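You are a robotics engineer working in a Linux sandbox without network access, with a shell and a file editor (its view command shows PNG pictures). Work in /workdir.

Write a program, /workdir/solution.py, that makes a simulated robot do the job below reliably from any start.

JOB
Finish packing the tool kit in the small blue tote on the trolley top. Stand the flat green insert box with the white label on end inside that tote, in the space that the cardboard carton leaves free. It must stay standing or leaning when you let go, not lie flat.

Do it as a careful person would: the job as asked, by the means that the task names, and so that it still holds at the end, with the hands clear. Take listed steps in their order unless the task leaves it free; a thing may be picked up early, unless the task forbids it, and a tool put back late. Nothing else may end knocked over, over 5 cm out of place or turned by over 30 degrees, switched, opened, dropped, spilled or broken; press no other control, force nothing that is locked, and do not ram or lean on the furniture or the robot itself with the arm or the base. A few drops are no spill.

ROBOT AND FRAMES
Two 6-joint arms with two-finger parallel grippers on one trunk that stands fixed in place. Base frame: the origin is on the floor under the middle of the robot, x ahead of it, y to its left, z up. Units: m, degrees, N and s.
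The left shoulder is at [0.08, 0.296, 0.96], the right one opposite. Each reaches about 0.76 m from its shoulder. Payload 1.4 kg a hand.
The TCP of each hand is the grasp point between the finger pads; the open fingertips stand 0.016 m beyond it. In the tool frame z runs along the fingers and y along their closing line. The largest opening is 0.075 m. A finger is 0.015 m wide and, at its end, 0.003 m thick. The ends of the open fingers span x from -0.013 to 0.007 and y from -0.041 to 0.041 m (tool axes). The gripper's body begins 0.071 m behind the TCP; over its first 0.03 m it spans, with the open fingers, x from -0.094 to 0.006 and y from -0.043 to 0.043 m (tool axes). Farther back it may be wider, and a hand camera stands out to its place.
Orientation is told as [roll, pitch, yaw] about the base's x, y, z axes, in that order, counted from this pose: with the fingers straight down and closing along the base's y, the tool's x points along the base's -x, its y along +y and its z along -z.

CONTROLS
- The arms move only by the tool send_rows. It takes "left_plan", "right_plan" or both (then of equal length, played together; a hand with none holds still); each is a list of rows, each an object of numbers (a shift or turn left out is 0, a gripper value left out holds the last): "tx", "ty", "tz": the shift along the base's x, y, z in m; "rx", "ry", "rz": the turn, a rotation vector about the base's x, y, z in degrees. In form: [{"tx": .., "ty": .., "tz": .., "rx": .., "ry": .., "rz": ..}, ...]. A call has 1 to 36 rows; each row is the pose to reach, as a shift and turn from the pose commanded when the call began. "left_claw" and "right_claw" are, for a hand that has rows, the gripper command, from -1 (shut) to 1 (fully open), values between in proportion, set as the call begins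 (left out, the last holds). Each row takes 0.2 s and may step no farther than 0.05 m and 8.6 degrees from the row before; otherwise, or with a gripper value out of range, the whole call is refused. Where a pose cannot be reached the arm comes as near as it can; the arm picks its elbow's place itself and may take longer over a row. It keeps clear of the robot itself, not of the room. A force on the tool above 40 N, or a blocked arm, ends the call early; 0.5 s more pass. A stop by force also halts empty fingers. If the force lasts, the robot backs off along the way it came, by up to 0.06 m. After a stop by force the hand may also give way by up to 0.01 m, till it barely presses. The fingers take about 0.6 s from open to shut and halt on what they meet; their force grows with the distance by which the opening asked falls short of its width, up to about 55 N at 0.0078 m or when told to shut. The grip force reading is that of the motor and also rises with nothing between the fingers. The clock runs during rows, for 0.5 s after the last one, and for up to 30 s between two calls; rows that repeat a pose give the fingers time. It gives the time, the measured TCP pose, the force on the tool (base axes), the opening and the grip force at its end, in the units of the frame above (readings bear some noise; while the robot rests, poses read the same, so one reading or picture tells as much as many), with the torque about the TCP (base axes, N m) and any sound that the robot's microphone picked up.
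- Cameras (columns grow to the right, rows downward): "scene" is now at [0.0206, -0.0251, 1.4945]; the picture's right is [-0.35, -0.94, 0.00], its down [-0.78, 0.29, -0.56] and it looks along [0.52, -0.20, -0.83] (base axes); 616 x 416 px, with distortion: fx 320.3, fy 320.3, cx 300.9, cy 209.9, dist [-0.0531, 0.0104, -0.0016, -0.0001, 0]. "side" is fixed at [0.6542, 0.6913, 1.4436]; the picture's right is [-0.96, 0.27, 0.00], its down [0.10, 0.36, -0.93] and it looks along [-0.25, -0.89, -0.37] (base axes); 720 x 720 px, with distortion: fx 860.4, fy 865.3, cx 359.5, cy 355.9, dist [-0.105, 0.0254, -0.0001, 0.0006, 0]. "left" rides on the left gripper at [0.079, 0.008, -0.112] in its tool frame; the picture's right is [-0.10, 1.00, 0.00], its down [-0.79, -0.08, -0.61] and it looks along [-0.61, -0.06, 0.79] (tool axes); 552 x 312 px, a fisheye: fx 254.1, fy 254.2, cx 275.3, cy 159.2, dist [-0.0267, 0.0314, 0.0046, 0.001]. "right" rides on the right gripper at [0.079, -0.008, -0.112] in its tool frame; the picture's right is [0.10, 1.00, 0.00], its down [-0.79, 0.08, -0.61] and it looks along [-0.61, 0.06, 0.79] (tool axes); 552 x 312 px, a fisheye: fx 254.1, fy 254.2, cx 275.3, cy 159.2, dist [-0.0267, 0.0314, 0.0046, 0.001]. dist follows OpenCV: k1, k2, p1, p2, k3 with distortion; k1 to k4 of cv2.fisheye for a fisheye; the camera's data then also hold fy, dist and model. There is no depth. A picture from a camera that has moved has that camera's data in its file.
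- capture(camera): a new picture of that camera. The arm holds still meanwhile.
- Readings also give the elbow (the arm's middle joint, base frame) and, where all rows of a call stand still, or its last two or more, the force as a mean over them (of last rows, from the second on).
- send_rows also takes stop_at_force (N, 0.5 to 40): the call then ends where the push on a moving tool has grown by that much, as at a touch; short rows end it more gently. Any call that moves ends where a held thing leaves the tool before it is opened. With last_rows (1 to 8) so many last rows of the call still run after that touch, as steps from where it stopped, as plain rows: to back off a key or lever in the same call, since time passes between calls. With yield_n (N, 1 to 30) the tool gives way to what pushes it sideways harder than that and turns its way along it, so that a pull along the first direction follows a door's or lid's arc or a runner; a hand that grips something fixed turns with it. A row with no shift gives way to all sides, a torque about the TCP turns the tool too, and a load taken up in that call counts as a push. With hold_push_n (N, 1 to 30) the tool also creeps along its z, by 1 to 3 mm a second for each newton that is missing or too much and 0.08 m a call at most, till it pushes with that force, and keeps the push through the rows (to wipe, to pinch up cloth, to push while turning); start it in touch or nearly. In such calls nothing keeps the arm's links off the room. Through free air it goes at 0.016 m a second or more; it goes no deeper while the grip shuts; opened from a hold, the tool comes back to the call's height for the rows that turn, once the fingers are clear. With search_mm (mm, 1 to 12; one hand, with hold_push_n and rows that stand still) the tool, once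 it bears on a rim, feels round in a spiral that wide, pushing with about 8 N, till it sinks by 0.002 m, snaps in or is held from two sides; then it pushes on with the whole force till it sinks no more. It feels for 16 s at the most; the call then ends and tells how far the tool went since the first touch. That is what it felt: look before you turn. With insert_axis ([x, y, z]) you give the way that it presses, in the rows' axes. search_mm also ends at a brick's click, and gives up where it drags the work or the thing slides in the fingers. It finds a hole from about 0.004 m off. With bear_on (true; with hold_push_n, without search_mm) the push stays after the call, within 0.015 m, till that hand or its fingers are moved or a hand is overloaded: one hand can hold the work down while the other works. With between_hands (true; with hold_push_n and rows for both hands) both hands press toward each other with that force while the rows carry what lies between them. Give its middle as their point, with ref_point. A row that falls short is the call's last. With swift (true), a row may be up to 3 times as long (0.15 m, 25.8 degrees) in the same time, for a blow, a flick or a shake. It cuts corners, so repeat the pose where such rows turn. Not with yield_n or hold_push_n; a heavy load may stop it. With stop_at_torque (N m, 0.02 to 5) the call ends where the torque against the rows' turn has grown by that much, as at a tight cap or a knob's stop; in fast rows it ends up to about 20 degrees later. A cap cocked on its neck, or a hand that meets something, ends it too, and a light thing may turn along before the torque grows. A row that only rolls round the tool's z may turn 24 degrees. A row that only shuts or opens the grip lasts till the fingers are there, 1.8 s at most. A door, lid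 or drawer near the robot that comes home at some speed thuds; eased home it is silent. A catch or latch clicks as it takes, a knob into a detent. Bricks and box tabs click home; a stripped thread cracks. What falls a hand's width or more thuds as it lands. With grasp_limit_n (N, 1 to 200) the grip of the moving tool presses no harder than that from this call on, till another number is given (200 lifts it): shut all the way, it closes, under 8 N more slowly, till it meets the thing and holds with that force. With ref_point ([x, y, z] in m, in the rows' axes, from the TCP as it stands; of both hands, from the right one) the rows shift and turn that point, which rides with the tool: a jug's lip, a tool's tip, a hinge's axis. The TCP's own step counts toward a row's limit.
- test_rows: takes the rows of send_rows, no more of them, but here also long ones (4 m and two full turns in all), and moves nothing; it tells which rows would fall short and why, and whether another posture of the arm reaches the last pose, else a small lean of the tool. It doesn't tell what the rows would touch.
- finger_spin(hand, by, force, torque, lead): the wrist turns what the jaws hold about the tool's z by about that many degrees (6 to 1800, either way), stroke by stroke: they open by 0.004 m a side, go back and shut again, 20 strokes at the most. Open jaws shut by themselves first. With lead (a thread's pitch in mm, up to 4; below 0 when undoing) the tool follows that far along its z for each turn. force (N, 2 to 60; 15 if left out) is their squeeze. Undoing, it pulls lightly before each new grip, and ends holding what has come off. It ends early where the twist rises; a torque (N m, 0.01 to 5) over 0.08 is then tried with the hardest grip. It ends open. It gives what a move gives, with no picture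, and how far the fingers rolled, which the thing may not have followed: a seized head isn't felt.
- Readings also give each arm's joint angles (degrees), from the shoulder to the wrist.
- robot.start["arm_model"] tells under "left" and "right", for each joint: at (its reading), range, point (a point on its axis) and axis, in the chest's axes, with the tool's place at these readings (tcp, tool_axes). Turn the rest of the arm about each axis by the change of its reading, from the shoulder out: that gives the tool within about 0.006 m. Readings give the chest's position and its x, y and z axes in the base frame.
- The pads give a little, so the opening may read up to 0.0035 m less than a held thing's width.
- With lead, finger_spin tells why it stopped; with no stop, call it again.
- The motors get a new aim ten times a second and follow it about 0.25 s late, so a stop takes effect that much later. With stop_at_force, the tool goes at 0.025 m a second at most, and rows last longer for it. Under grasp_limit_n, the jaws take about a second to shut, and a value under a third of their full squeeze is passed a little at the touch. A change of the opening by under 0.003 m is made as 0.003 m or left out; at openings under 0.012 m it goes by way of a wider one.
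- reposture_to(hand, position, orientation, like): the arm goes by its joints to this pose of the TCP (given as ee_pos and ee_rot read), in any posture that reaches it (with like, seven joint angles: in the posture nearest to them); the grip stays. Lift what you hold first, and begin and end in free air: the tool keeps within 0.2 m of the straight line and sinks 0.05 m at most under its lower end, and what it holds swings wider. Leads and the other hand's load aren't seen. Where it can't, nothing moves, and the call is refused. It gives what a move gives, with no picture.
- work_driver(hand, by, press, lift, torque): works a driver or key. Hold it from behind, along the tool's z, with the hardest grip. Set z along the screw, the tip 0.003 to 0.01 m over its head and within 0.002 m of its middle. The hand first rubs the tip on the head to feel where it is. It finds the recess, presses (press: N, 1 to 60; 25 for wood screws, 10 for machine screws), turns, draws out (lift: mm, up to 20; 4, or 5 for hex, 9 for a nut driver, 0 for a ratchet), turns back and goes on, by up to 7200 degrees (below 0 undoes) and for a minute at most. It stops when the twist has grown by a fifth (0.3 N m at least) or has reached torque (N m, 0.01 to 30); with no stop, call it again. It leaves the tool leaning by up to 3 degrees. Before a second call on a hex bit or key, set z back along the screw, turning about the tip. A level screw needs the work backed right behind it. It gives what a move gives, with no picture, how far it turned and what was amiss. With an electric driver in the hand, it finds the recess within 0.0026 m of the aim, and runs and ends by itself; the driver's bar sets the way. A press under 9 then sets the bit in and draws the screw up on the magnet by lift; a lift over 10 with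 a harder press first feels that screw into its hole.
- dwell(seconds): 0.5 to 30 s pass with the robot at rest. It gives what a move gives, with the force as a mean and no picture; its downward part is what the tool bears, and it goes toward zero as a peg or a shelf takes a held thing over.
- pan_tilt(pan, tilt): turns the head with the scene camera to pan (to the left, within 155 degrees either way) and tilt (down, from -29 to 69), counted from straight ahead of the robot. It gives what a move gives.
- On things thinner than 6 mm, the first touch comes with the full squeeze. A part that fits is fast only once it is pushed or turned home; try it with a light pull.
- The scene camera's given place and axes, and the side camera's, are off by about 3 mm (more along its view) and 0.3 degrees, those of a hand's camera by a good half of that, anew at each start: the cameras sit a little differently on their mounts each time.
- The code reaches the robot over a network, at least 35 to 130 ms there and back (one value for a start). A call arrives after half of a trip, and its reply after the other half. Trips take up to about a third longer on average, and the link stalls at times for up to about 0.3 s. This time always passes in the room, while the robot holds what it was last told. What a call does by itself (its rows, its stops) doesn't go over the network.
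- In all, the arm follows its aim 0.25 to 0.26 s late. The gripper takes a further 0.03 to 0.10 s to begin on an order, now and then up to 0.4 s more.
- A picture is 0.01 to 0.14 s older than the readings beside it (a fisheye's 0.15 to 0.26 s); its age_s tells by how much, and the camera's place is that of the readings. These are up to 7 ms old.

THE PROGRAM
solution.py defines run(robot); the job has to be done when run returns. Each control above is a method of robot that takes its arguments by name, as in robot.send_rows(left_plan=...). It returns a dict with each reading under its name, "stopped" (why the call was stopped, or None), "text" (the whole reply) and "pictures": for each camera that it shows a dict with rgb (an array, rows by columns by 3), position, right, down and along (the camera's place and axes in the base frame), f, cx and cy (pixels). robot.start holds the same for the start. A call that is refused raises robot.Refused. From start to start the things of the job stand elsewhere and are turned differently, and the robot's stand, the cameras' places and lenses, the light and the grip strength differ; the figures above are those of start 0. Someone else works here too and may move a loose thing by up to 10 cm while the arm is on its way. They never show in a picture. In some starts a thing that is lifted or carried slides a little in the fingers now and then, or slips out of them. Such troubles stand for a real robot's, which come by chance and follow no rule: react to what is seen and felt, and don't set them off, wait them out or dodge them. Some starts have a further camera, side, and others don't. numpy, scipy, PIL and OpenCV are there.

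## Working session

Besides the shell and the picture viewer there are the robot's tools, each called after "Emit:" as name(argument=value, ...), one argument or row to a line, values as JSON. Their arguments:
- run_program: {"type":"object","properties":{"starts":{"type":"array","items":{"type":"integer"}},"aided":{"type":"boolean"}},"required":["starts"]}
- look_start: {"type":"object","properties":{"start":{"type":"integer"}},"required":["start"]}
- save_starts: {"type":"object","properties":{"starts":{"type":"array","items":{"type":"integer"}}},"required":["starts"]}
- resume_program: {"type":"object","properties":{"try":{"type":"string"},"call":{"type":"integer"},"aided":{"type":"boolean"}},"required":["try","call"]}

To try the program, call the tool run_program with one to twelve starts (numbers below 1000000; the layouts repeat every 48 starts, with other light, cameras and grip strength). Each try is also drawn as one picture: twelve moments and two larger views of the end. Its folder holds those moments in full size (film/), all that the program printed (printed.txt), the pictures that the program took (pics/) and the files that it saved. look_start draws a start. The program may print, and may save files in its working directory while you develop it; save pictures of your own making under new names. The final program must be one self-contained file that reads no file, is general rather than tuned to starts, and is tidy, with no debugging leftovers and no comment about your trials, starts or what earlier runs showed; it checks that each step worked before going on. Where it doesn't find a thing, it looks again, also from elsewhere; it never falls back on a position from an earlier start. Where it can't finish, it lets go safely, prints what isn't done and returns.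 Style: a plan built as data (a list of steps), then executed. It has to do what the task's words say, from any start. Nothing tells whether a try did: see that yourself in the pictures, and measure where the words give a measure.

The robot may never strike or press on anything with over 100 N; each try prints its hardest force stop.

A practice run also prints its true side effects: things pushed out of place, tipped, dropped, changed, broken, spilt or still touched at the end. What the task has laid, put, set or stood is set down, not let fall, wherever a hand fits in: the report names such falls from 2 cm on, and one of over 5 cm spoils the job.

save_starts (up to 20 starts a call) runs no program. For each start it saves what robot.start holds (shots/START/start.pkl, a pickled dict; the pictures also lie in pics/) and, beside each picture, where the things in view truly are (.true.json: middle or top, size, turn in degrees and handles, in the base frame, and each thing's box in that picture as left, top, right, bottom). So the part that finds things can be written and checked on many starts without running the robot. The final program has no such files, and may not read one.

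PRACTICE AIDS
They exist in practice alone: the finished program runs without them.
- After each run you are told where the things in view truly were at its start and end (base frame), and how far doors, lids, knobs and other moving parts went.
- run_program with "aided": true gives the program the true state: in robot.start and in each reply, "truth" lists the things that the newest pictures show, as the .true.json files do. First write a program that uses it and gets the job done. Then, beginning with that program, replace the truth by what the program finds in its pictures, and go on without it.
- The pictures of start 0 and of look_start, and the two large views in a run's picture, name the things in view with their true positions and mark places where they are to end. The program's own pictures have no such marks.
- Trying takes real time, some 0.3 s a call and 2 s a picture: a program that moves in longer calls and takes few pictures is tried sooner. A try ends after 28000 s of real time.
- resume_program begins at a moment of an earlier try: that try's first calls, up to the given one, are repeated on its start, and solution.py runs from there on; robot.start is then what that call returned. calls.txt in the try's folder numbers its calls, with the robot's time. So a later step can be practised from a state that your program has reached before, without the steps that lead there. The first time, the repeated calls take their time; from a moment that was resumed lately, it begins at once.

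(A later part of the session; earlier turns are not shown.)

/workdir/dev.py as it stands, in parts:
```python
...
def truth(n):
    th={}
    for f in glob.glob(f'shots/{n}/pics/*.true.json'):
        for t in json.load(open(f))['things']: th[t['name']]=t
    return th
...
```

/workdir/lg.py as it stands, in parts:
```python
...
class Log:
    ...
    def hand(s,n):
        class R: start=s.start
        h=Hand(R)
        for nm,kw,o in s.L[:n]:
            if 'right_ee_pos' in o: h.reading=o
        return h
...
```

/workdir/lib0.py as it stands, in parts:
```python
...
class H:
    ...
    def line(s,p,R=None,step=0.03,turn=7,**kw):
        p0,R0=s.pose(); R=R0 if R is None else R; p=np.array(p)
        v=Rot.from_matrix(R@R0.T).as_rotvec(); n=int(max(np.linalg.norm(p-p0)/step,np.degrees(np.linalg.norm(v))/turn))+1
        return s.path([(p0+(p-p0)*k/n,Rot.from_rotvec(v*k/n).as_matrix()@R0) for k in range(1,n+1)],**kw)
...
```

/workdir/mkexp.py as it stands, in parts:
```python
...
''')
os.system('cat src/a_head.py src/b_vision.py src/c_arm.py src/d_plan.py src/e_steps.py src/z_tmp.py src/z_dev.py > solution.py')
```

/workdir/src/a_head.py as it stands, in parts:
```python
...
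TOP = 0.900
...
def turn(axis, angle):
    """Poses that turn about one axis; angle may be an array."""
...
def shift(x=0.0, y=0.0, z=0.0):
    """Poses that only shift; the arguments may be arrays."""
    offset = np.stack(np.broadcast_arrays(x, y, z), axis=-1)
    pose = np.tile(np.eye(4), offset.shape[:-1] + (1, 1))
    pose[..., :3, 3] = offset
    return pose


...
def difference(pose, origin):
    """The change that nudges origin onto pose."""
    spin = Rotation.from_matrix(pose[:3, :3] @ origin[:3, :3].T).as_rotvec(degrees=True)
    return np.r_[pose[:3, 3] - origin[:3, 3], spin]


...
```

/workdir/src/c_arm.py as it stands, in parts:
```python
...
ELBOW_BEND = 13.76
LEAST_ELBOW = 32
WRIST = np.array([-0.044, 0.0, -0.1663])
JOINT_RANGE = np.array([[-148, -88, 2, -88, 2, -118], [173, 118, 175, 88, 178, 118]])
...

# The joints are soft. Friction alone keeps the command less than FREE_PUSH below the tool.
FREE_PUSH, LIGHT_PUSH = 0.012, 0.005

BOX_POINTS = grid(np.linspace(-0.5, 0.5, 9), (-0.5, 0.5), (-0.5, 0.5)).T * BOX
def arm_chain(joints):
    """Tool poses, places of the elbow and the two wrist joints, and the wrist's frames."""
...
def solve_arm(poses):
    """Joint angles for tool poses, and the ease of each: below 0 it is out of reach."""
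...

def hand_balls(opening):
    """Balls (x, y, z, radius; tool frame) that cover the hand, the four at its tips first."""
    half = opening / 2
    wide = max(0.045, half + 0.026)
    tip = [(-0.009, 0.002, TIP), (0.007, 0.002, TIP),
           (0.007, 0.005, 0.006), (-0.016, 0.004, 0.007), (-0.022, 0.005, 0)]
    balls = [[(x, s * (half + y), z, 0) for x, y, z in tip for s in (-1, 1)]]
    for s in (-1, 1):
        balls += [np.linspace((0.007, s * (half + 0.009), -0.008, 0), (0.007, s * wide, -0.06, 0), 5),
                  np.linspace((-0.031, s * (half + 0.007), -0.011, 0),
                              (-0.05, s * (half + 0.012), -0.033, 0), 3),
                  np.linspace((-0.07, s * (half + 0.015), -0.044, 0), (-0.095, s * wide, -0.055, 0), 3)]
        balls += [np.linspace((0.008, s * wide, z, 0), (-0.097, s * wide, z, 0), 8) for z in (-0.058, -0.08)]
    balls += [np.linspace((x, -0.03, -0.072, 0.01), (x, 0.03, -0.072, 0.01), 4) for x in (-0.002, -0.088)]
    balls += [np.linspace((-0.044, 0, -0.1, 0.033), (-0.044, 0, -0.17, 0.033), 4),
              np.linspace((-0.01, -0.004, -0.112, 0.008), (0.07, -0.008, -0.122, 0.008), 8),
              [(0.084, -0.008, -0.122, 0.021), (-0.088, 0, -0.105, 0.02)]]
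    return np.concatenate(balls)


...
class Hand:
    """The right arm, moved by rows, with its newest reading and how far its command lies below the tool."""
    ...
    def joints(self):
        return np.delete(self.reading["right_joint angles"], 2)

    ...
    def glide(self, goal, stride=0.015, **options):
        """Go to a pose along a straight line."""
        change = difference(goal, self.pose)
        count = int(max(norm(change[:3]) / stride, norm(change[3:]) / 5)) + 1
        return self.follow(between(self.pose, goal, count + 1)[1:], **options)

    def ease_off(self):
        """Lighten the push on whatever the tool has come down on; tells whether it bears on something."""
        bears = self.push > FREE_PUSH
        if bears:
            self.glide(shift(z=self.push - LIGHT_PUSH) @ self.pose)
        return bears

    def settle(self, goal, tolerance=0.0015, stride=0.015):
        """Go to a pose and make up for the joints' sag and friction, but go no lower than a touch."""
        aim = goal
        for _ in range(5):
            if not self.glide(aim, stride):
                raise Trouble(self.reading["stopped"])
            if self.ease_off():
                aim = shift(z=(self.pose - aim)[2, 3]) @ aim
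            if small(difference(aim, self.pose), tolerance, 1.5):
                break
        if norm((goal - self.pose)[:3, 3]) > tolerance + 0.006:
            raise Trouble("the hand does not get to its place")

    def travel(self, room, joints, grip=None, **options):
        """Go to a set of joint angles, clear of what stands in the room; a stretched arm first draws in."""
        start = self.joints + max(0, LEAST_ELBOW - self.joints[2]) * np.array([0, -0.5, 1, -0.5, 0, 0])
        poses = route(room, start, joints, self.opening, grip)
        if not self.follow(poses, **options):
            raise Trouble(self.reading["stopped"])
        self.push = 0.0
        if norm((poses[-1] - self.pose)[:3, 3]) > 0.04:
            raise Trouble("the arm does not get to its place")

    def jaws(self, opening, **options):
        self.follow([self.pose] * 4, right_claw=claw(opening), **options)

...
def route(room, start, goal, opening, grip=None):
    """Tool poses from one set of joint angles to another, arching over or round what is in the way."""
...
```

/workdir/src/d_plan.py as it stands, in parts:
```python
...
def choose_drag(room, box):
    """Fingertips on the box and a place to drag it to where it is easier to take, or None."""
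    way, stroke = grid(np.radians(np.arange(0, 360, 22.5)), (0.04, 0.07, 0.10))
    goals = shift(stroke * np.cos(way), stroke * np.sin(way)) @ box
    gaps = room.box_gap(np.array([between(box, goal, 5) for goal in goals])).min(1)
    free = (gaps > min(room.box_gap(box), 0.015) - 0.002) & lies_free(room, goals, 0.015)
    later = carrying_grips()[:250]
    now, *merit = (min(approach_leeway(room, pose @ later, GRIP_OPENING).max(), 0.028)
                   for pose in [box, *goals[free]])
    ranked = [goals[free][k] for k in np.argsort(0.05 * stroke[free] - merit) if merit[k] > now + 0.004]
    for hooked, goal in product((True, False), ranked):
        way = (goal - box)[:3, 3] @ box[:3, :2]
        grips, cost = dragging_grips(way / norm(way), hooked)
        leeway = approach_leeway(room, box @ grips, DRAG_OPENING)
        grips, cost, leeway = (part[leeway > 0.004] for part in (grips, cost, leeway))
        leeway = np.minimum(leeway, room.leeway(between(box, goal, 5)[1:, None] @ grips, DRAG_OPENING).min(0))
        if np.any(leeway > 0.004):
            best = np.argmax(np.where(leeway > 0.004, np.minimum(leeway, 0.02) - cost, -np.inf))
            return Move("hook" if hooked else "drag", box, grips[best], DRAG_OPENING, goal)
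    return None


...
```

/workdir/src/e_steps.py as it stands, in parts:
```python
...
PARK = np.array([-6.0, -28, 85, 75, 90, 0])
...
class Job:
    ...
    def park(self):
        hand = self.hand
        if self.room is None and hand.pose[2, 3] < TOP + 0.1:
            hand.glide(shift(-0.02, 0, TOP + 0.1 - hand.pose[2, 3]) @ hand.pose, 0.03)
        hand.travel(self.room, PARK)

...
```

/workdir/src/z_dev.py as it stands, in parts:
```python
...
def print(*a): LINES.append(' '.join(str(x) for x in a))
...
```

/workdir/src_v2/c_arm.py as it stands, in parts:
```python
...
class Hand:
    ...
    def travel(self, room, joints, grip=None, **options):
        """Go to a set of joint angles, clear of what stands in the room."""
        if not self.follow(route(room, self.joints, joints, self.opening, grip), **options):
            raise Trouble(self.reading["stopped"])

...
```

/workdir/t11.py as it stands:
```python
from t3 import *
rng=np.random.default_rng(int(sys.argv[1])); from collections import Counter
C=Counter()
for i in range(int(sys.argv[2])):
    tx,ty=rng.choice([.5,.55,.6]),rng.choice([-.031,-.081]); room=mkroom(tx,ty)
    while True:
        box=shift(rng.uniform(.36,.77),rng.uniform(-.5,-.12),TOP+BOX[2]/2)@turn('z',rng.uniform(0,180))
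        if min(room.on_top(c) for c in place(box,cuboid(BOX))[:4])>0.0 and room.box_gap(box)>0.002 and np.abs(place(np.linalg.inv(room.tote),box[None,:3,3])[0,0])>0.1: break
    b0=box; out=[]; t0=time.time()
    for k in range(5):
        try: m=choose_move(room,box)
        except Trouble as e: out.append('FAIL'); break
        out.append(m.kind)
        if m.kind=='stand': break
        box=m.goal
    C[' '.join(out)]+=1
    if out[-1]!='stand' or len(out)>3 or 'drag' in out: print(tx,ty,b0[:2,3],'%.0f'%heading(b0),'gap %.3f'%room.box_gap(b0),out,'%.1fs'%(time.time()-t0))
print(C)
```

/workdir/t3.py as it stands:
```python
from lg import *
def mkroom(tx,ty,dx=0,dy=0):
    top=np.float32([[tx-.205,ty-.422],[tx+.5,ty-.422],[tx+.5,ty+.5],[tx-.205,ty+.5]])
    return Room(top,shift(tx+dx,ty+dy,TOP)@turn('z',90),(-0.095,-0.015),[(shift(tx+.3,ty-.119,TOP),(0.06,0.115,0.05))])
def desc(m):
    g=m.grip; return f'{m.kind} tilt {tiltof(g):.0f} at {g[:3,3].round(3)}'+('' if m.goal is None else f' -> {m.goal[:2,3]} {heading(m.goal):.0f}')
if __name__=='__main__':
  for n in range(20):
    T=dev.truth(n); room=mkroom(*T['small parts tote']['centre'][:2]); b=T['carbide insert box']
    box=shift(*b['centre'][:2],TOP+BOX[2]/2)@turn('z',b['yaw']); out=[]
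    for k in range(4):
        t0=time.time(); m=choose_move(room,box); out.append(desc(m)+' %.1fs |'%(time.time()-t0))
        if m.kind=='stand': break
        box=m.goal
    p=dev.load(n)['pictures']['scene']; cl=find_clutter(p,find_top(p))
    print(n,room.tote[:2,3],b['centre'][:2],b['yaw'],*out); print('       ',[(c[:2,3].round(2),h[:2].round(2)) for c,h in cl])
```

```bash
cd /workdir && for r in 022_start209 018_start65 017_start107 016_start59 022_start203 018_start113 019_start161; do echo == $r; grep "MOVE\|Trouble" runs/$r/notes.txt | cut -c1-170 | head -14; done; python - <<'E'
from lg import *
for n in range(20):
    T=dev.truth(n); print(n,T['small parts tote']['centre'][:2],T['carbide insert box']['centre'][:2],T['carbide insert box']['yaw'])
E
```

```text
== 022_start209
   4 MOVE drag True [ 0.6796 -0.2067] 115.203 [0.0036 0.011  0.0283] [-0.2262 -0.6859 -0.6917] [ 0.6089 -0.2774]
   19 MOVE hook True [ 0.5978 -0.2422] 98.531 [ 0.029  -0.0299  0.0136] [-0.     -0.5878 -0.809 ] [ 0.5271 -0.3129]
   30 MOVE carry True [ 0.5262 -0.2911] 103.779 [0.0075 0.0027 0.0119] [-0.4698 -0.171  -0.866 ] [ 0.42 -0.27]
   52 MOVE stand True [ 0.4235 -0.2728] 116.214 [0.0362 0.     0.0126] [-0.3256  0.     -0.9455] False
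== 018_start65
   4 MOVE drag True [ 0.6831 -0.1986] 115.213 [0.0017 0.0121 0.029 ] [-0.1045 -0.7562 -0.646 ] [ 0.6124 -0.2694]
   16 MOVE drag True [ 0.6868 -0.1994] 115.67 [0.0017 0.0121 0.029 ] [-0.1045 -0.7562 -0.646 ] [ 0.6161 -0.2701]
   30 MOVE hook True [ 0.639  -0.2485] 118.811 [-0.0173 -0.0245  0.0143] [-0.147  -0.7071 -0.6917] [ 0.539  -0.2485]
   42 MOVE carry True [ 0.5362 -0.2539] 104.149 [0.0097 0.0035 0.0113] [-0.604  -0.2198 -0.766 ] [ 0.42 -0.27]
   63 MOVE stand True [ 0.4232 -0.2652] 114.477 [0.0362 0.     0.0126] [-0.3256  0.     -0.9455] False
== 017_start107
   3 MOVE drag True [ 0.5367 -0.1794] 1.567 [-0.0047 -0.0081  0.0276] [ 0.2939  0.509  -0.809 ] [ 0.5214 -0.2164]
   16 MOVE carry True [ 0.5184 -0.2144] 4.333 [-0.0055  0.      0.0119] [ 0.342   0.     -0.9397] [ 0.42  -0.245]
   34 MOVE stand True [ 0.4269 -0.2562] -106.123 [ 0.0362 -0.      0.0126] [-0.3256  0.     -0.9455] False
== 016_start59
   3 MOVE drag True [ 0.5327 -0.1779] 2.386 [-0.0047 -0.0081  0.0276] [ 0.2939  0.509  -0.809 ] [ 0.5174 -0.2149]
Trouble: could not close in on it: the box is not where it was
   14 MOVE carry True [ 0.4513 -0.2347] 3.895 [-0.0028  0.      0.0115] [ 0.1736  0.     -0.9848] [ 0.42  -0.245]
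   35 MOVE stand True [ 0.4198 -0.2436] -105.302 [ 0.0362 -0.      0.0126] [-0.3256  0.     -0.9455] False
Trouble: could not lift it: stopped in row 2 (right hand): the held thing left the tool; the commanded pose is now the measured one
   51 MOVE stand True [ 0.4195 -0.245 ] -104.995 [ 0.0362 -0.      0.0126] [-0.3256  0.     -0.9455] False
Trouble: could not check the grip: the box has slid to the fingertips
   72 MOVE stand True [ 0.4275 -0.247 ] -104.762 [ 0.0362 -0.      0.0126] [-0.3256  0.     -0.9455] False
== 022_start203
   3 MOVE hook True [ 0.5267 -0.182 ] 1.763 [0.0537 0.0149 0.0161] [ 0.3447  0.4676 -0.814 ] [ 0.4343 -0.2203]
   13 MOVE carry True [ 0.4337 -0.1991] 167.739 [0.0433 0.0013 0.0146] [-0.6428 -0.0801 -0.7618] [ 0.37  -0.195]
Trouble: could not carry the box to a free place: the box is not in the fingers
   34 MOVE carry True [ 0.4281 -0.2029] 169.176 [-0.0302  0.0016  0.0148] [-0.1736 -0.1029 -0.9794] [ 0.37  -0.195]
Trouble: could not close in on it: the box is not where it was
   44 MOVE carry True [ 0.3906 -0.1667] 167.961 [ 0.0283 -0.      0.0113] [-0.6428  0.     -0.766 ] [ 0.37 -0.17]
   62 MOVE stand True [ 0.3722 -0.1661] 136.188 [0.0362 0.     0.0126] [-0.3256  0.     -0.9455] False
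== 018_start113
   4 MOVE hook True [ 0.6733 -0.2029] 116.049 [ 0.0151 -0.0257  0.0143] [-0.147  -0.7071 -0.6917] [ 0.6026 -0.2736]
   15 MOVE carry True [ 0.6091 -0.2713] 127.218 [0.0097 0.0035 0.0113] [-0.604  -0.2198 -0.766 ] [ 0.42 -0.27]
   41 MOVE stand True [ 0.4184 -0.2708] 113.339 [0.0362 0.     0.0126] [-0.3256  0.     -0.9455] False
== 019_start161
   4 MOVE hook True [ 0.676  -0.2005] 115.564 [ 0.0154 -0.0257  0.0143] [-0.147  -0.7071 -0.6917] [ 0.6053 -0.2712]
Trouble: could not close in on it: the box is not where it was
   16 MOVE hook True [ 0.5933 -0.2277] 114.018 [ 0.0141 -0.0274  0.0136] [-0.     -0.5878 -0.809 ] [ 0.5438 -0.2772]
   30 MOVE carry True [ 0.5412 -0.2758] 119.353 [0.0079 0.0014 0.0119] [-0.4924 -0.0868 -0.866 ] [ 0.42 -0.27]
   50 MOVE stand True [ 0.423  -0.2714] 120.848 [0.0362 0.     0.0126] [-0.3256  0.     -0.9455] False
0 [0.55, -0.031] [0.477, -0.297] 14.0
1 [0.5, -0.081] [0.607, -0.263] 176.0
2 [0.6, -0.031] [0.585, -0.386] 178.0
3 [0.5, -0.031] [0.488, -0.259] 130.0
4 [0.5, -0.081] [0.48, -0.365] 34.0
5 [0.55, -0.031] [0.626, -0.259] -104.0
6 [0.55, -0.031] [0.593, -0.221] 143.0
7 [0.6, -0.081] [0.482, -0.243] 155.0
8 [0.55, -0.081] [0.666, -0.35] 37.0
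9 [0.55, -0.031] [0.6, -0.366] 48.0
10 [0.55, -0.081] [0.46, -0.315] -62.0
11 [0.5, -0.031] [0.528, -0.18] -178.0
12 [0.5, -0.031] [0.597, -0.222] -129.0
13 [0.55, -0.081] [0.499, -0.389] -121.0
14 [0.55, -0.031] [0.549, -0.353] 14.0
15 [0.6, -0.031] [0.504, -0.27] -42.0
16 [0.5, -0.081] [0.473, -0.294] -90.0
17 [0.55, -0.031] [0.668, -0.201] 115.0
18 [0.55, -0.081] [0.467, -0.277] 131.0
19 [0.6, -0.081] [0.575, -0.402] 131.0
```

```bash
cd /workdir && cp -r src src_v4 && python - <<'E'
import re
p='src/c_arm.py'; s=open(p).read()
s=s.replace("""LEAST_ELBOW = 32
""","""LEAST_ELBOW = 30
""")
s=s.replace("""# The joints are soft. Friction alone keeps the command less than FREE_PUSH below the tool.
FREE_PUSH, LIGHT_PUSH = 0.012, 0.005
""","""# The joints are soft: a tool bears on something if its command lies well below it and it feels a push.
FREE_PUSH, LIGHT_PUSH = 0.012, 0.005
BEARING_FORCE = 4.5
""")
s=s.replace("""def hand_balls(opening):""","""def unstretched(joints):
    \"\"\"The joint angles with the arm drawn in from its full stretch, where it does not follow well.\"\"\"
    return joints + max(0, LEAST_ELBOW - joints[2]) * np.array([0, -0.5, 1, -0.5, 0, 0])


def drawn_in(pose):
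    \"\"\"The tool pose, moved toward the shoulder if it would stretch the arm.\"\"\"
    return arm_chain(unstretched(solve_arm(pose)[0]))[0]


def hand_balls(opening):""")
s=s.replace("""        \"\"\"Go to a pose along a straight line.\"\"\"
        change""","""        \"\"\"Go to a pose along a straight line.\"\"\"
        goal = drawn_in(goal)
        change""")
s=s.replace("""        bears = self.push > FREE_PUSH
""","""        bears = self.push > FREE_PUSH and self.reading["right_ft_force"][2] > BEARING_FORCE
""")
s=s.replace("""        aim = goal
        for _ in range(5):""","""        aim = drawn_in(goal)
        for _ in range(5):""")
s=s.replace("""        \"\"\"Go to a set of joint angles, clear of what stands in the room; a stretched arm first draws in.\"\"\"
        start = self.joints + max(0, LEAST_ELBOW - self.joints[2]) * np.array([0, -0.5, 1, -0.5, 0, 0])
        poses = route(room, start, joints, self.opening, grip)
""","""        \"\"\"Go to a set of joint angles, clear of what stands in the room.\"\"\"
        poses = route(room, unstretched(self.joints), unstretched(joints), self.opening, grip)
""")
open(p,'w').write(s)
p='src/d_plan.py'; s=open(p).read()
s=s.replace("""    for hooked, goal in product((True, False), ranked):""","""    for wanted, hooked, goal in product((0.01, 0.004), (True, False), ranked):""")
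s=s.replace("""(part[leeway > 0.004] for part""","""(part[leeway > wanted] for part""")
s=s.replace("""        if np.any(leeway > 0.004):
            best = np.argmax(np.where(leeway > 0.004,""","""        if np.any(leeway > wanted):
            best = np.argmax(np.where(leeway > wanted,""")
open(p,'w').write(s)
E
diff -r src src_v4 | head -80; python - <<'E'
from lg import *
rng=np.random.default_rng(0)
for k in range(5):
    q=np.array([rng.uniform(-30,40),rng.uniform(20,60),rng.uniform(14,60),rng.uniform(0,60),rng.uniform(60,120),rng.uniform(-90,90)])
    P=arm_chain(q)[0]; print(q[2].round(1),difference(drawn_in(P),P),solve_arm(drawn_in(P))[0][2])
    P=shift(0.05)@P; print('   ',solve_arm(P)[1],difference(drawn_in(P),P),solve_arm(drawn_in(P))[0][2])
E
cat runs/023_start23/calls.txt | cut -c1-200 | head -30; cat runs/023_start23/printed.txt
```

```text
diff -r src/c_arm.py src_v4/c_arm.py
8c8
< LEAST_ELBOW = 30
---
> LEAST_ELBOW = 32
14c14
< # The joints are soft: a tool bears on something if its command lies well below it and it feels a push.
---
> # The joints are soft. Friction alone keeps the command less than FREE_PUSH below the tool.
16d15
< BEARING_FORCE = 4.5
52,61d50
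< def unstretched(joints):
<     """The joint angles with the arm drawn in from its full stretch, where it does not follow well."""
<     return joints + max(0, LEAST_ELBOW - joints[2]) * np.array([0, -0.5, 1, -0.5, 0, 0])
< 
< 
< def drawn_in(pose):
<     """The tool pose, moved toward the shoulder if it would stretch the arm."""
<     return arm_chain(unstretched(solve_arm(pose)[0]))[0]
< 
< 
187d175
<         goal = drawn_in(goal)
194c182
<         bears = self.push > FREE_PUSH and self.reading["right_ft_force"][2] > BEARING_FORCE
---
>         bears = self.push > FREE_PUSH
201c189
<         aim = drawn_in(goal)
---
>         aim = goal
213,214c201,203
<         """Go to a set of joint angles, clear of what stands in the room."""
<         poses = route(room, unstretched(self.joints), unstretched(joints), self.opening, grip)
---
>         """Go to a set of joint angles, clear of what stands in the room; a stretched arm first draws in."""
>         start = self.joints + max(0, LEAST_ELBOW - self.joints[2]) * np.array([0, -0.5, 1, -0.5, 0, 0])
>         poses = route(room, start, joints, self.opening, grip)
diff -r src/d_plan.py src_v4/d_plan.py
191c191
<     for wanted, hooked, goal in product((0.01, 0.004), (True, False), ranked):
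---
>     for hooked, goal in product((True, False), ranked):
195c195
<         grips, cost, leeway = (part[leeway > wanted] for part in (grips, cost, leeway))
---
>         grips, cost, leeway = (part[leeway > 0.004] for part in (grips, cost, leeway))
197,198c197,198
<         if np.any(leeway > wanted):
<             best = np.argmax(np.where(leeway > wanted, np.minimum(leeway, 0.02) - cost, -np.inf))
---
>         if np.any(leeway > 0.004):
>             best = np.argmax(np.where(leeway > 0.004, np.minimum(leeway, 0.02) - cost, -np.inf))
15.9 [-0.0038 -0.001  -0.0036 -0.      0.      0.    ] 29.999999999999872
    -0.027212188272009885 [-0.0199 -0.0045 -0.0252  0.      0.     -0.    ] 30.000000000000057
39.0 [ 0.  0.  0.  0. -0. -0.] 39.00674960740944
    -0.0306391788400161 [-0.0323 -0.0065 -0.0142 -0.      0.      0.    ] 30.000000000000213
47.6 [0. 0. 0. 0. 0. 0.] 47.5641505357774
    -0.006040871266909442 [-0.0078 -0.0039 -0.0073  0.     -0.     -0.    ] 29.999999999999872
15.3 [-0.0043  0.0007 -0.0031 -0.      0.     -0.    ] 30.000000000000057
    -0.03152952055566438 [-0.0254  0.0036 -0.0263  0.     -0.     -0.    ] 29.999999999999872
59.9 [0. 0. 0. 0. 0. 0.] 59.87165704630368
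    -0.0004921668564726867 [-0.0056 -0.0012 -0.0013 -0.      0.      0.    ] 30.000000000000057
1 1.4 s send_rows
2 4.5 s send_rows
3 5.7 s pan_tilt
4 5.8 s capture
5 13.6 s send_rows
6 13.7 s capture
7 15.1 s send_rows
8 16.9 s send_rows
9 18.3 s send_rows
10 20.4 s send_rows
11 27.7 s send_rows
12 28.5 s send_rows
Trouble: could not close in on it: stopped in row 1 (right hand): the arm was blocked (hand on something outside); the commanded pose is now the measured one
Trouble: could not move the arm out of the view: stopped in row 31 (right hand): the arm was blocked; the commanded pose is now the measured one
Trouble: could not move the arm out of the view: the arm does not get to its place
Not done: the insert box is not seen standing in the tote.
```

```bash
cd /workdir && cat mk.sh mkfinal.sh && cat src/a_head.py src/b_vision.py src/c_arm.py src/d_plan.py src/e_steps.py > solution.py && cat >> solution.py <<'E'

def run(robot):
    np.set_printoptions(precision=4,suppress=True,linewidth=200)
    h=Hand(robot); print(h.reading['right_ee_pos'],h.reading['right_ee_rot'],h.reading['right_joint angles'],h.reading['right_elbow'])
    print(h.reading['text'][-400:])
    try:
        r=robot.reposture_to(hand="right",position=[0.2765,-0.3219,1.1837],orientation=[0,-48,-6],like=np.insert(PARK,2,0).tolist())
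        print(r['text'][:1500])
    except robot.Refused as e: print('refused',e)
E
```

```text
cd /workdir; cat src/a_head.py src/b_vision.py src/c_arm.py src/d_plan.py src/e_steps.py src/z_dev.py > solution.py; python -c "exec(open('solution.py').read())"
cd /workdir; python - <<'P'
parts=[open(f'src/{f}.py').read() for f in ('a_head','b_vision','c_arm','d_plan','e_steps')]
parts=[''.join(l for l in p.splitlines(True) if not l.strip().startswith('note(')).strip('\n') for p in parts]
open('solution.py','w').write('\n\n\n'.join(parts)+'\n')
exec(open('solution.py').read())
P
```

Emit:
resume_program(
  try="023_start23",
  call=10,
)

```text
start 23: the program ran to its end; ended at 22 s after 1 calls; force stops 1, the hardest at 40 N; side effects: none; picture: runs/025_start23/film.png
truly, at the start (base frame, m): carbide insert box middle [0.693, -0.316, 0.906], turned 60.0 degrees; small parts tote middle [0.6, -0.031, 0.95], turned -90.0 degrees; circlips carton middle [0.6, -0.086, 0.925], turned -90.0 degrees; ring gauge middle [0.5, 0.335, 0.528], turned -90.0 degrees; steel bush middle [0.55, -0.255, 0.54], turned -90.0 degrees; hand tap middle [0.479, -0.148, 0.526], turned 60.0 degrees; flange nut middle [0.48, 0.135, 0.528], turned -90.0 degrees
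truly, at the end (base frame, m): carbide insert box middle [0.687, -0.312, 0.906], turned 54.0 degrees; small parts tote middle [0.6, -0.031, 0.95], turned -90.0 degrees; ring gauge middle [0.5, 0.335, 0.528], turned -90.0 degrees; flange nut middle [0.48, 0.135, 0.528], turned -90.0 degrees
[0.7023, -0.3401, 0.9725] [44.0, -25.2, -52.2] [-10.6, 69.4, 0.0, 11.7, 52.3, 71.6, 39.3] [0.3229, -0.349, 1.0531]
9.4, 0.0, 11.7, 52.3, 71.6, 39.3]
right_elbow: [0.3229, -0.349, 1.0531]
right joints allow a turn about the tool's z of: [10.0, 0.0]
chest position: [0.0001, -0.0002, 0.9601]
chest axes: [[1.0, 0.0, 0.0], [0.0, 1.0, 0.0], [0.0, 0.0, 1.0]]
head pan, tilt: [-15.0, 48.1]
stops so far: 3, the hardest at 40 N
stopped in row 4 (right hand): the arm was blocked; the commanded pose is now the measured one
t: 22.3
left_ee_pos: [0.3043, 0.3021, 0.8888]
left_ee_rot: [0.3, 0.3, 0.0]
left_ft_force: [1.0, 0.0, 0.9]
left_ft_torque: [0.0, 0.0, -0.02]
left_gripper_width: 0.0749
left_grasp_force: 0.1
left_joint angles: [-0.3, 7.6, 0.0, 117.8, 54.9, 90.3, -0.3]
left_elbow: [0.1149, 0.3, 1.2221]
right_ee_pos: [0.2782, -0.3211, 1.1861]
right_ee_rot: [0.4, -48.5, -6.3]
right_ft_force: [1.9, -1.1, 3.3]
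right_ft_torque: [0.07, -0.01, 0.0]
right_gripper_width: 0.0136
right_grasp_force: 0.1
right_joint angles: [-5.5, -27.8, 0.0, 84.4, 74.9, 90.3, 0.6]
right_elbow: [-0.0431, -0.2899, 1.194]
chest position: [0.0001, -0.0002, 0.9601]
chest axes: [[1.0, -0.0001, 0.0], [0.0001, 1.0, 0.0], [0.0, 0.0, 1.0]]
head pan, tilt: [-15.0, 48.1]
stops so far: 3, the hardest at 40 N
```

```bash
cd /workdir && python - <<'E'
p='src/c_arm.py'; s=open(p).read()
s=s.replace("""    def jaws(self, opening, **options):""","""    def reposture(self, joints):
        \"\"\"Go by the joints, which alone brings back an elbow that has bent the wrong way.\"\"\"
        pose = arm_chain(joints)[0] @ turn("y", 180)
        angles = Rotation.from_matrix(pose[:3, :3]).as_euler("xyz", degrees=True)
        self.reading = self.robot.reposture_to(hand="right", position=pose[:3, 3].tolist(),
                                               orientation=angles.tolist(), like=np.insert(joints, 2, 0).tolist())

    def jaws(self, opening, **options):""")
open(p,'w').write(s)
p='src/e_steps.py'; s=open(p).read()
s=s.replace("""        hand = self.hand
        if self.room is None and hand.pose[2, 3] < TOP + 0.1:""","""        hand = self.hand
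        if hand.joints[2] < ELBOW_BEND:
            hand.reposture(PARK)
        if self.room is None and hand.pose[2, 3] < TOP + 0.1:""")
open(p,'w').write(s)
E
sh mk.sh; awk 'length>110' src/c_arm.py; python - <<'E'
from lg import *
L=Log('024_start23'); print(L.start['left_ee_pos'],L.L[0][2]['left_ee_pos'],L.L[1][2]['left_ee_pos'],L.L[-2][2].get('left_ee_pos'))
E
```

```text
                                               orientation=angles.tolist(), like=np.insert(joints, 2, 0).tolist())
[0.3043, 0.302, 0.8888] [0.3043, 0.3022, 0.8888] [0.3043, 0.3022, 0.8888] [0.3043, 0.3021, 0.8888]
```

Emit:
resume_program(
  try="023_start23",
  call=10,
)

```text
start 23: the program ran to its end; ended at 121 s after 67 calls; force stops 0; side effects: none; picture: runs/026_start23/film.png
truly, at the start (base frame, m): carbide insert box middle [0.693, -0.316, 0.906], turned 60.0 degrees; small parts tote middle [0.6, -0.031, 0.95], turned -90.0 degrees; circlips carton middle [0.6, -0.086, 0.925], turned -90.0 degrees; ring gauge middle [0.5, 0.335, 0.528], turned -90.0 degrees; steel bush middle [0.55, -0.255, 0.54], turned -90.0 degrees; hand tap middle [0.479, -0.148, 0.526], turned 60.0 degrees; flange nut middle [0.48, 0.135, 0.528], turned -90.0 degrees
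truly, at the end (base frame, m): carbide insert box middle [0.645, 0.006, 0.953], turned -180.0 degrees; small parts tote middle [0.6, -0.031, 0.95], turned -90.0 degrees; ring gauge middle [0.5, 0.335, 0.528], turned -90.0 degrees; flange nut middle [0.48, 0.135, 0.528], turned -90.0 degrees
hook carry stand The job is done
```

```bash
cd /workdir && python - <<'E'
p='src/c_arm.py'; s=open(p).read()
s=s.replace("""        angles = Rotation.from_matrix(pose[:3, :3]).as_euler("xyz", degrees=True)
        self.reading = self.robot.reposture_to(hand="right", position=pose[:3, 3].tolist(),
                                               orientation=angles.tolist(), like=np.insert(joints, 2, 0).tolist())
""","""        self.reading = self.robot.reposture_to(
            hand="right", position=pose[:3, 3].tolist(), like=np.insert(joints, 2, 0).tolist(),
            orientation=Rotation.from_matrix(pose[:3, :3]).as_euler("xyz", degrees=True).tolist())
""")
open(p,'w').write(s)
E
sh mk.sh; (timeout 500 python t11.py 1 60 > /tmp/c1.txt &  timeout 500 python t11.py 2 60 > /tmp/c2.txt; wait); cat /tmp/c1.txt /tmp/c2.txt
```

```text
Traceback (most recent call last):
  File "/workdir/t11.py", line 17, in <module>
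    if out[-1]!='stand' or len(out)>3 or 'drag' in out: print(tx,ty,b0[:2,3],'%.0f'%heading(b0),'gap %.3f'%room.box_gap(b0),out,'%.1fs'%(time.time()-t0))
                                                                                    ^^^^^^^
NameError: name 'heading' is not defined
Traceback (most recent call last):
  File "/workdir/t11.py", line 17, in <module>
    if out[-1]!='stand' or len(out)>3 or 'drag' in out: print(tx,ty,b0[:2,3],'%.0f'%heading(b0),'gap %.3f'%room.box_gap(b0),out,'%.1fs'%(time.time()-t0))
                                                                                    ^^^^^^^
NameError: name 'heading' is not defined
```

```bash
cd /workdir && echo "def heading(pose): return np.degrees(np.arctan2(pose[1, 0], pose[0, 0]))" >> lg.py; export OMP_NUM_THREADS=1; (timeout 560 python t11.py 1 60 > /tmp/c1.txt &  timeout 560 python t11.py 2 60 > /tmp/c2.txt; wait); cat /tmp/c1.txt /tmp/c2.txt
```

```text
0.55 -0.081 [ 0.7497 -0.4452] 171 gap 0.055 ['drag', 'carry', 'stand'] 2.3s
0.6 -0.031 [ 0.7577 -0.3039] 21 gap 0.045 ['drag', 'carry', 'stand'] 1.7s
0.55 -0.031 [ 0.7106 -0.1727] 158 gap 0.027 ['drag', 'carry', 'stand'] 2.4s
0.6 -0.031 [ 0.7368 -0.1858] 159 gap 0.029 ['drag', 'carry', 'stand'] 1.6s
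0.6 -0.081 [ 0.7584 -0.2056] 142 gap 0.031 ['FAIL'] 1.9s
0.5 -0.081 [ 0.6608 -0.4286] 71 gap 0.047 ['hook', 'hook', 'carry', 'stand'] 3.6s
0.5 -0.031 [ 0.7458 -0.4235] 178 gap 0.033 ['drag', 'carry', 'stand'] 2.8s
0.55 -0.031 [ 0.7584 -0.3915] 135 gap 0.038 ['drag', 'carry', 'stand'] 2.2s
0.6 -0.031 [ 0.7696 -0.4004] 153 gap 0.038 ['drag', 'carry', 'stand'] 1.3s
0.5 -0.081 [ 0.6905 -0.2605] 65 gap 0.011 ['hook', 'drag', 'carry', 'stand'] 3.7s
0.6 -0.031 [ 0.7482 -0.3672] 136 gap 0.063 ['drag', 'carry', 'stand'] 1.6s
0.55 -0.081 [ 0.7342 -0.3042] 55 gap 0.012 ['hook', 'hook', 'hook', 'carry', 'stand'] 5.3s
0.6 -0.031 [ 0.6993 -0.1912] 166 gap 0.025 ['drag', 'carry', 'stand'] 1.6s
Counter({'carry stand': 39, 'drag carry stand': 9, 'stand': 5, 'hook carry stand': 3, 'FAIL': 1, 'hook hook carry stand': 1, 'hook drag carry stand': 1, 'hook hook hook carry stand': 1})
0.55 -0.081 [ 0.7443 -0.2148] 103 gap 0.015 ['drag', 'hook', 'carry', 'stand'] 3.1s
0.6 -0.031 [ 0.7401 -0.2019] 2 gap 0.051 ['drag', 'carry', 'stand'] 1.6s
0.6 -0.031 [ 0.7626 -0.3306] 57 gap 0.050 ['drag', 'carry', 'stand'] 1.7s
0.6 -0.081 [ 0.7595 -0.27  ] 174 gap 0.031 ['drag', 'carry', 'stand'] 1.9s
0.6 -0.031 [ 0.7219 -0.2874] 128 gap 0.087 ['hook', 'hook', 'carry', 'stand'] 1.7s
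0.5 -0.081 [ 0.747 -0.407] 115 gap 0.040 ['drag', 'carry', 'stand'] 2.7s
0.55 -0.081 [ 0.7588 -0.3983] 47 gap 0.037 ['drag', 'carry', 'stand'] 2.5s
0.6 -0.031 [ 0.759  -0.3688] 121 gap 0.058 ['drag', 'carry', 'stand'] 1.5s
0.6 -0.081 [ 0.7521 -0.4353] 28 gap 0.053 ['drag', 'carry', 'stand'] 2.0s
0.5 -0.031 [ 0.6937 -0.2391] 68 gap 0.010 ['hook', 'hook', 'carry', 'stand'] 3.9s
0.6 -0.081 [ 0.6948 -0.3696] 66 gap 0.106 ['hook', 'hook', 'carry', 'stand'] 2.5s
0.5 -0.081 [ 0.7249 -0.3759] 17 gap 0.028 ['drag', 'carry', 'stand'] 2.8s
Counter({'carry stand': 43, 'drag carry stand': 8, 'stand': 4, 'hook hook carry stand': 3, 'drag hook carry stand': 1, 'hook carry stand': 1})
```

Emit:
run_program(
  starts=[23,71,119,167,215,257,305,200,206,211,199,242],
  aided=true,
)

```text
start 23: the program ran to its end; ended at 230 s after 151 calls; force stops 0; side effects: none; picture: runs/027_start23/film.png
truly, at the start (base frame, m): carbide insert box middle [0.693, -0.316, 0.906], turned 60.0 degrees; small parts tote middle [0.6, -0.031, 0.95], turned -90.0 degrees; circlips carton middle [0.6, -0.086, 0.925], turned -90.0 degrees; ring gauge middle [0.5, 0.335, 0.528], turned -90.0 degrees; steel bush middle [0.55, -0.255, 0.54], turned -90.0 degrees; hand tap middle [0.479, -0.148, 0.526], turned 60.0 degrees; flange nut middle [0.48, 0.135, 0.528], turned -90.0 degrees
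truly, at the end (base frame, m): carbide insert box middle [0.645, 0.01, 0.953], turned -179.0 degrees; small parts tote middle [0.6, -0.031, 0.95], turned -90.0 degrees; ring gauge middle [0.5, 0.335, 0.528], turned -90.0 degrees; flange nut middle [0.48, 0.135, 0.528], turned -90.0 degrees
hook !find_it_with_the hook hook !close_in_on_it:_ hook !close_in_on_it:_ drag drag hook carry stand The job is done

start 71: the program ran to its end; ended at 143 s after 91 calls; force stops 0; side effects: none; picture: runs/027_start71/film.png
truly, at the start (base frame, m): carbide insert box middle [0.693, -0.316, 0.906], turned 60.0 degrees; small parts tote middle [0.6, -0.031, 0.95], turned -90.0 degrees; circlips carton middle [0.6, -0.086, 0.925], turned -90.0 degrees; ring gauge middle [0.5, 0.335, 0.528], turned -90.0 degrees; steel bush middle [0.55, -0.255, 0.54], turned -90.0 degrees; hand tap middle [0.479, -0.148, 0.526], turned 60.0 degrees; flange nut middle [0.48, 0.135, 0.528], turned -90.0 degrees
truly, at the end (base frame, m): carbide insert box middle [0.644, 0.002, 0.953], turned -178.0 degrees; small parts tote middle [0.6, -0.031, 0.95], turned -90.0 degrees; ring gauge middle [0.5, 0.335, 0.528], turned -90.0 degrees; flange nut middle [0.48, 0.135, 0.528], turned -90.0 degrees
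hook hook !close_in_on_it:_ hook carry stand The job is done

start 119: the program ran to its end; ended at 139 s after 98 calls; force stops 0; side effects: none; picture: runs/027_start119/film.png
truly, at the start (base frame, m): carbide insert box middle [0.693, -0.316, 0.906], turned 60.0 degrees; small parts tote middle [0.6, -0.031, 0.95], turned -90.0 degrees; circlips carton middle [0.6, -0.086, 0.925], turned -90.0 degrees; ring gauge middle [0.5, 0.335, 0.528], turned -90.0 degrees; steel bush middle [0.55, -0.255, 0.54], turned -90.0 degrees; hand tap middle [0.479, -0.148, 0.526], turned 60.0 degrees; flange nut middle [0.48, 0.135, 0.528], turned -90.0 degrees
truly, at the end (base frame, m): carbide insert box middle [0.644, 0.002, 0.952], turned 180.0 degrees; small parts tote middle [0.6, -0.031, 0.95], turned -90.0 degrees; ring gauge middle [0.5, 0.335, 0.528], turned -90.0 degrees; flange nut middle [0.48, 0.135, 0.528], turned -90.0 degrees
hook hook carry stand The job is done

start 167: the program ran to its end; ended at 141 s after 90 calls; force stops 0; side effects: none; picture: runs/027_start167/film.png
truly, at the start (base frame, m): carbide insert box middle [0.693, -0.316, 0.906], turned 60.0 degrees; small parts tote middle [0.6, -0.031, 0.95], turned -90.0 degrees; circlips carton middle [0.6, -0.086, 0.925], turned -90.0 degrees; ring gauge middle [0.5, 0.335, 0.528], turned -90.0 degrees; steel bush middle [0.55, -0.255, 0.54], turned -90.0 degrees; hand tap middle [0.479, -0.148, 0.526], turned 60.0 degrees; flange nut middle [0.48, 0.135, 0.528], turned -90.0 degrees
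truly, at the end (base frame, m): carbide insert box middle [0.646, 0.011, 0.953], turned -178.0 degrees; small parts tote middle [0.6, -0.031, 0.95], turned -90.0 degrees; ring gauge middle [0.5, 0.335, 0.528], turned -90.0 degrees; flange nut middle [0.48, 0.135, 0.528], turned -90.0 degrees
hook hook hook carry stand The job is done

start 215: the program ran to its end; ended at 255 s after 169 calls; force stops 0; side effects: none; picture: runs/027_start215/film.png
truly, at the start (base frame, m): carbide insert box middle [0.693, -0.316, 0.906], turned 60.0 degrees; small parts tote middle [0.6, -0.031, 0.95], turned -90.0 degrees; circlips carton middle [0.6, -0.086, 0.925], turned -90.0 degrees; ring gauge middle [0.5, 0.335, 0.528], turned -90.0 degrees; steel bush middle [0.55, -0.255, 0.54], turned -90.0 degrees; hand tap middle [0.479, -0.148, 0.526], turned 60.0 degrees; flange nut middle [0.48, 0.135, 0.528], turned -90.0 degrees
truly, at the end (base frame, m): carbide insert box middle [0.657, 0.013, 0.953], turned 0.0 degrees; small parts tote middle [0.608, -0.028, 0.95], turned -93.0 degrees; ring gauge middle [0.5, 0.335, 0.528], turned -90.0 degrees; flange nut middle [0.48, 0.135, 0.528], turned -90.0 degrees
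hook !find_it_with_the hook !find_it_with_the hook !drag_the_box_nea hook drag drag hook drag carry stand The job is done

start 257: the program ran to its end; ended at 129 s after 90 calls; force stops 0; side effects: none; picture: runs/027_start257/film.png
truly, at the start (base frame, m): carbide insert box middle [0.668, -0.201, 0.906], turned 115.0 degrees; small parts tote middle [0.55, -0.031, 0.95], turned -90.0 degrees; circlips carton middle [0.55, -0.086, 0.925], turned -90.0 degrees; hand tap middle [0.429, -0.148, 0.526], turned 60.0 degrees; flange nut middle [0.43, 0.135, 0.528], turned -90.0 degrees; ring gauge middle [0.45, 0.335, 0.528], turned -90.0 degrees; steel bush middle [0.5, -0.255, 0.54], turned -90.0 degrees; hand tap middle [0.498, 0.203, 0.524], turned 40.0 degrees
truly, at the end (base frame, m): carbide insert box middle [0.597, 0.016, 0.953], turned 0.0 degrees; small parts tote middle [0.55, -0.031, 0.95], turned -90.0 degrees; flange nut middle [0.43, 0.135, 0.528], turned -90.0 degrees; ring gauge middle [0.45, 0.335, 0.528], turned -90.0 degrees; hand tap middle [0.498, 0.203, 0.524], turned 40.0 degrees; circlips carton middle [0.55, -0.086, 0.925], turned -90.0 degrees
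drag hook carry stand The job is done

start 305: the program ran to its end; ended at 107 s after 72 calls; force stops 0; side effects: none; picture: runs/027_start305/film.png
truly, at the start (base frame, m): carbide insert box middle [0.668, -0.201, 0.906], turned 115.0 degrees; small parts tote middle [0.55, -0.031, 0.95], turned -90.0 degrees; circlips carton middle [0.55, -0.086, 0.925], turned -90.0 degrees; hand tap middle [0.429, -0.148, 0.526], turned 60.0 degrees; ring gauge middle [0.45, 0.335, 0.528], turned -90.0 degrees; flange nut middle [0.43, 0.135, 0.528], turned -90.0 degrees; steel bush middle [0.5, -0.255, 0.54], turned -90.0 degrees; hand tap middle [0.498, 0.203, 0.524], turned 40.0 degrees
truly, at the end (base frame, m): carbide insert box middle [0.596, 0.017, 0.953], turned 0.0 degrees; small parts tote middle [0.55, -0.031, 0.95], turned -90.0 degrees; ring gauge middle [0.45, 0.335, 0.528], turned -90.0 degrees; flange nut middle [0.43, 0.135, 0.528], turned -90.0 degrees; hand tap middle [0.498, 0.203, 0.524], turned 40.0 degrees; circlips carton middle [0.55, -0.086, 0.925], turned -90.0 degrees
drag carry stand The job is done

start 200: the program ran to its end; ended at 100 s after 66 calls; force stops 0; side effects: none; picture: runs/027_start200/film.png
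truly, at the start (base frame, m): carbide insert box middle [0.666, -0.35, 0.906], turned 37.0 degrees; small parts tote middle [0.55, -0.081, 0.95], turned -90.0 degrees; circlips carton middle [0.55, -0.136, 0.925], turned -90.0 degrees; hand tap middle [0.429, -0.198, 0.526], turned 60.0 degrees; ring gauge middle [0.45, 0.285, 0.528], turned -90.0 degrees; steel bush middle [0.5, -0.305, 0.54], turned -90.0 degrees; flange nut middle [0.43, 0.085, 0.528], turned -90.0 degrees; hand tap middle [0.498, 0.153, 0.524], turned 40.0 degrees
truly, at the end (base frame, m): carbide insert box middle [0.591, -0.038, 0.952], turned 180.0 degrees; small parts tote middle [0.55, -0.081, 0.95], turned -90.0 degrees; ring gauge middle [0.45, 0.285, 0.528], turned -90.0 degrees; flange nut middle [0.43, 0.085, 0.528], turned -90.0 degrees; hand tap middle [0.498, 0.153, 0.524], turned 40.0 degrees; circlips carton middle [0.55, -0.136, 0.925], turned -90.0 degrees
carry SLIP !carry_the_box_to carry stand SLIP !lower_it_further The job is done

start 206: the program ran to its end; ended at 78 s after 55 calls; force stops 0; side effects: none; picture: runs/027_start206/film.png
truly, at the start (base frame, m): carbide insert box middle [0.549, -0.353, 0.906], turned 14.0 degrees; small parts tote middle [0.55, -0.031, 0.95], turned -90.0 degrees; circlips carton middle [0.55, -0.086, 0.925], turned -90.0 degrees; hand tap middle [0.429, -0.148, 0.526], turned 60.0 degrees; ring gauge middle [0.45, 0.335, 0.528], turned -90.0 degrees; flange nut middle [0.43, 0.135, 0.528], turned -90.0 degrees; steel bush middle [0.5, -0.255, 0.54], turned -90.0 degrees; hand tap middle [0.498, 0.203, 0.524], turned 40.0 degrees
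truly, at the end (base frame, m): carbide insert box middle [0.596, 0.019, 0.953], turned -179.0 degrees; small parts tote middle [0.55, -0.031, 0.95], turned -90.0 degrees; ring gauge middle [0.45, 0.335, 0.528], turned -90.0 degrees; flange nut middle [0.43, 0.135, 0.528], turned -90.0 degrees; hand tap middle [0.498, 0.203, 0.524], turned 40.0 degrees; circlips carton middle [0.55, -0.086, 0.925], turned -90.0 degrees
carry stand The job is done

start 211: the program ran to its end; ended at 138 s after 104 calls; force stops 0; side effects: none; picture: runs/027_start211/film.png
truly, at the start (base frame, m): carbide insert box middle [0.575, -0.402, 0.906], turned 131.0 degrees; small parts tote middle [0.6, -0.081, 0.95], turned -90.0 degrees; circlips carton middle [0.6, -0.136, 0.925], turned -90.0 degrees; ring gauge middle [0.5, 0.285, 0.528], turned -90.0 degrees; hand tap middle [0.479, -0.198, 0.526], turned 60.0 degrees; steel bush middle [0.55, -0.305, 0.54], turned -90.0 degrees
truly, at the end (base frame, m): carbide insert box middle [0.646, -0.036, 0.953], turned 0.0 degrees; small parts tote middle [0.6, -0.081, 0.95], turned -90.0 degrees; ring gauge middle [0.5, 0.285, 0.528], turned -90.0 degrees
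carry stand !check_the_grip_a stand The job is done

start 199: the program ran to its end; ended at 93 s after 67 calls; force stops 0; side effects: none; picture: runs/027_start199/film.png
truly, at the start (base frame, m): carbide insert box middle [0.482, -0.243, 0.906], turned 155.0 degrees; small parts tote middle [0.6, -0.081, 0.95], turned -90.0 degrees; circlips carton middle [0.6, -0.136, 0.925], turned -90.0 degrees; ring gauge middle [0.5, 0.285, 0.528], turned -90.0 degrees; hand tap middle [0.479, -0.198, 0.526], turned 60.0 degrees; steel bush middle [0.55, -0.305, 0.54], turned -90.0 degrees
truly, at the end (base frame, m): carbide insert box middle [0.646, -0.034, 0.953], turned 1.0 degrees; small parts tote middle [0.6, -0.081, 0.95], turned -90.0 degrees; ring gauge middle [0.5, 0.285, 0.528], turned -90.0 degrees
carry !close_in_on_it:_ carry stand The job is done

start 242: the program ran to its end; ended at 87 s after 59 calls; force stops 0; side effects: none; picture: runs/027_start242/film.png
truly, at the start (base frame, m): carbide insert box middle [0.585, -0.386, 0.906], turned 178.0 degrees; small parts tote middle [0.6, -0.031, 0.95], turned -90.0 degrees; circlips carton middle [0.6, -0.086, 0.925], turned -90.0 degrees; ring gauge middle [0.5, 0.335, 0.528], turned -90.0 degrees; steel bush middle [0.55, -0.255, 0.54], turned -90.0 degrees; hand tap middle [0.479, -0.148, 0.526], turned 60.0 degrees; flange nut middle [0.48, 0.135, 0.528], turned -90.0 degrees; hand tap middle [0.548, 0.203, 0.524], turned 40.0 degrees
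truly, at the end (base frame, m): carbide insert box middle [0.646, 0.012, 0.953], turned 2.0 degrees; small parts tote middle [0.6, -0.031, 0.95], turned -90.0 degrees; ring gauge middle [0.5, 0.335, 0.528], turned -90.0 degrees; flange nut middle [0.48, 0.135, 0.528], turned -90.0 degrees; hand tap middle [0.548, 0.203, 0.524], turned 40.0 degrees
carry !close_in_on_it:_ carry stand The job is done
```

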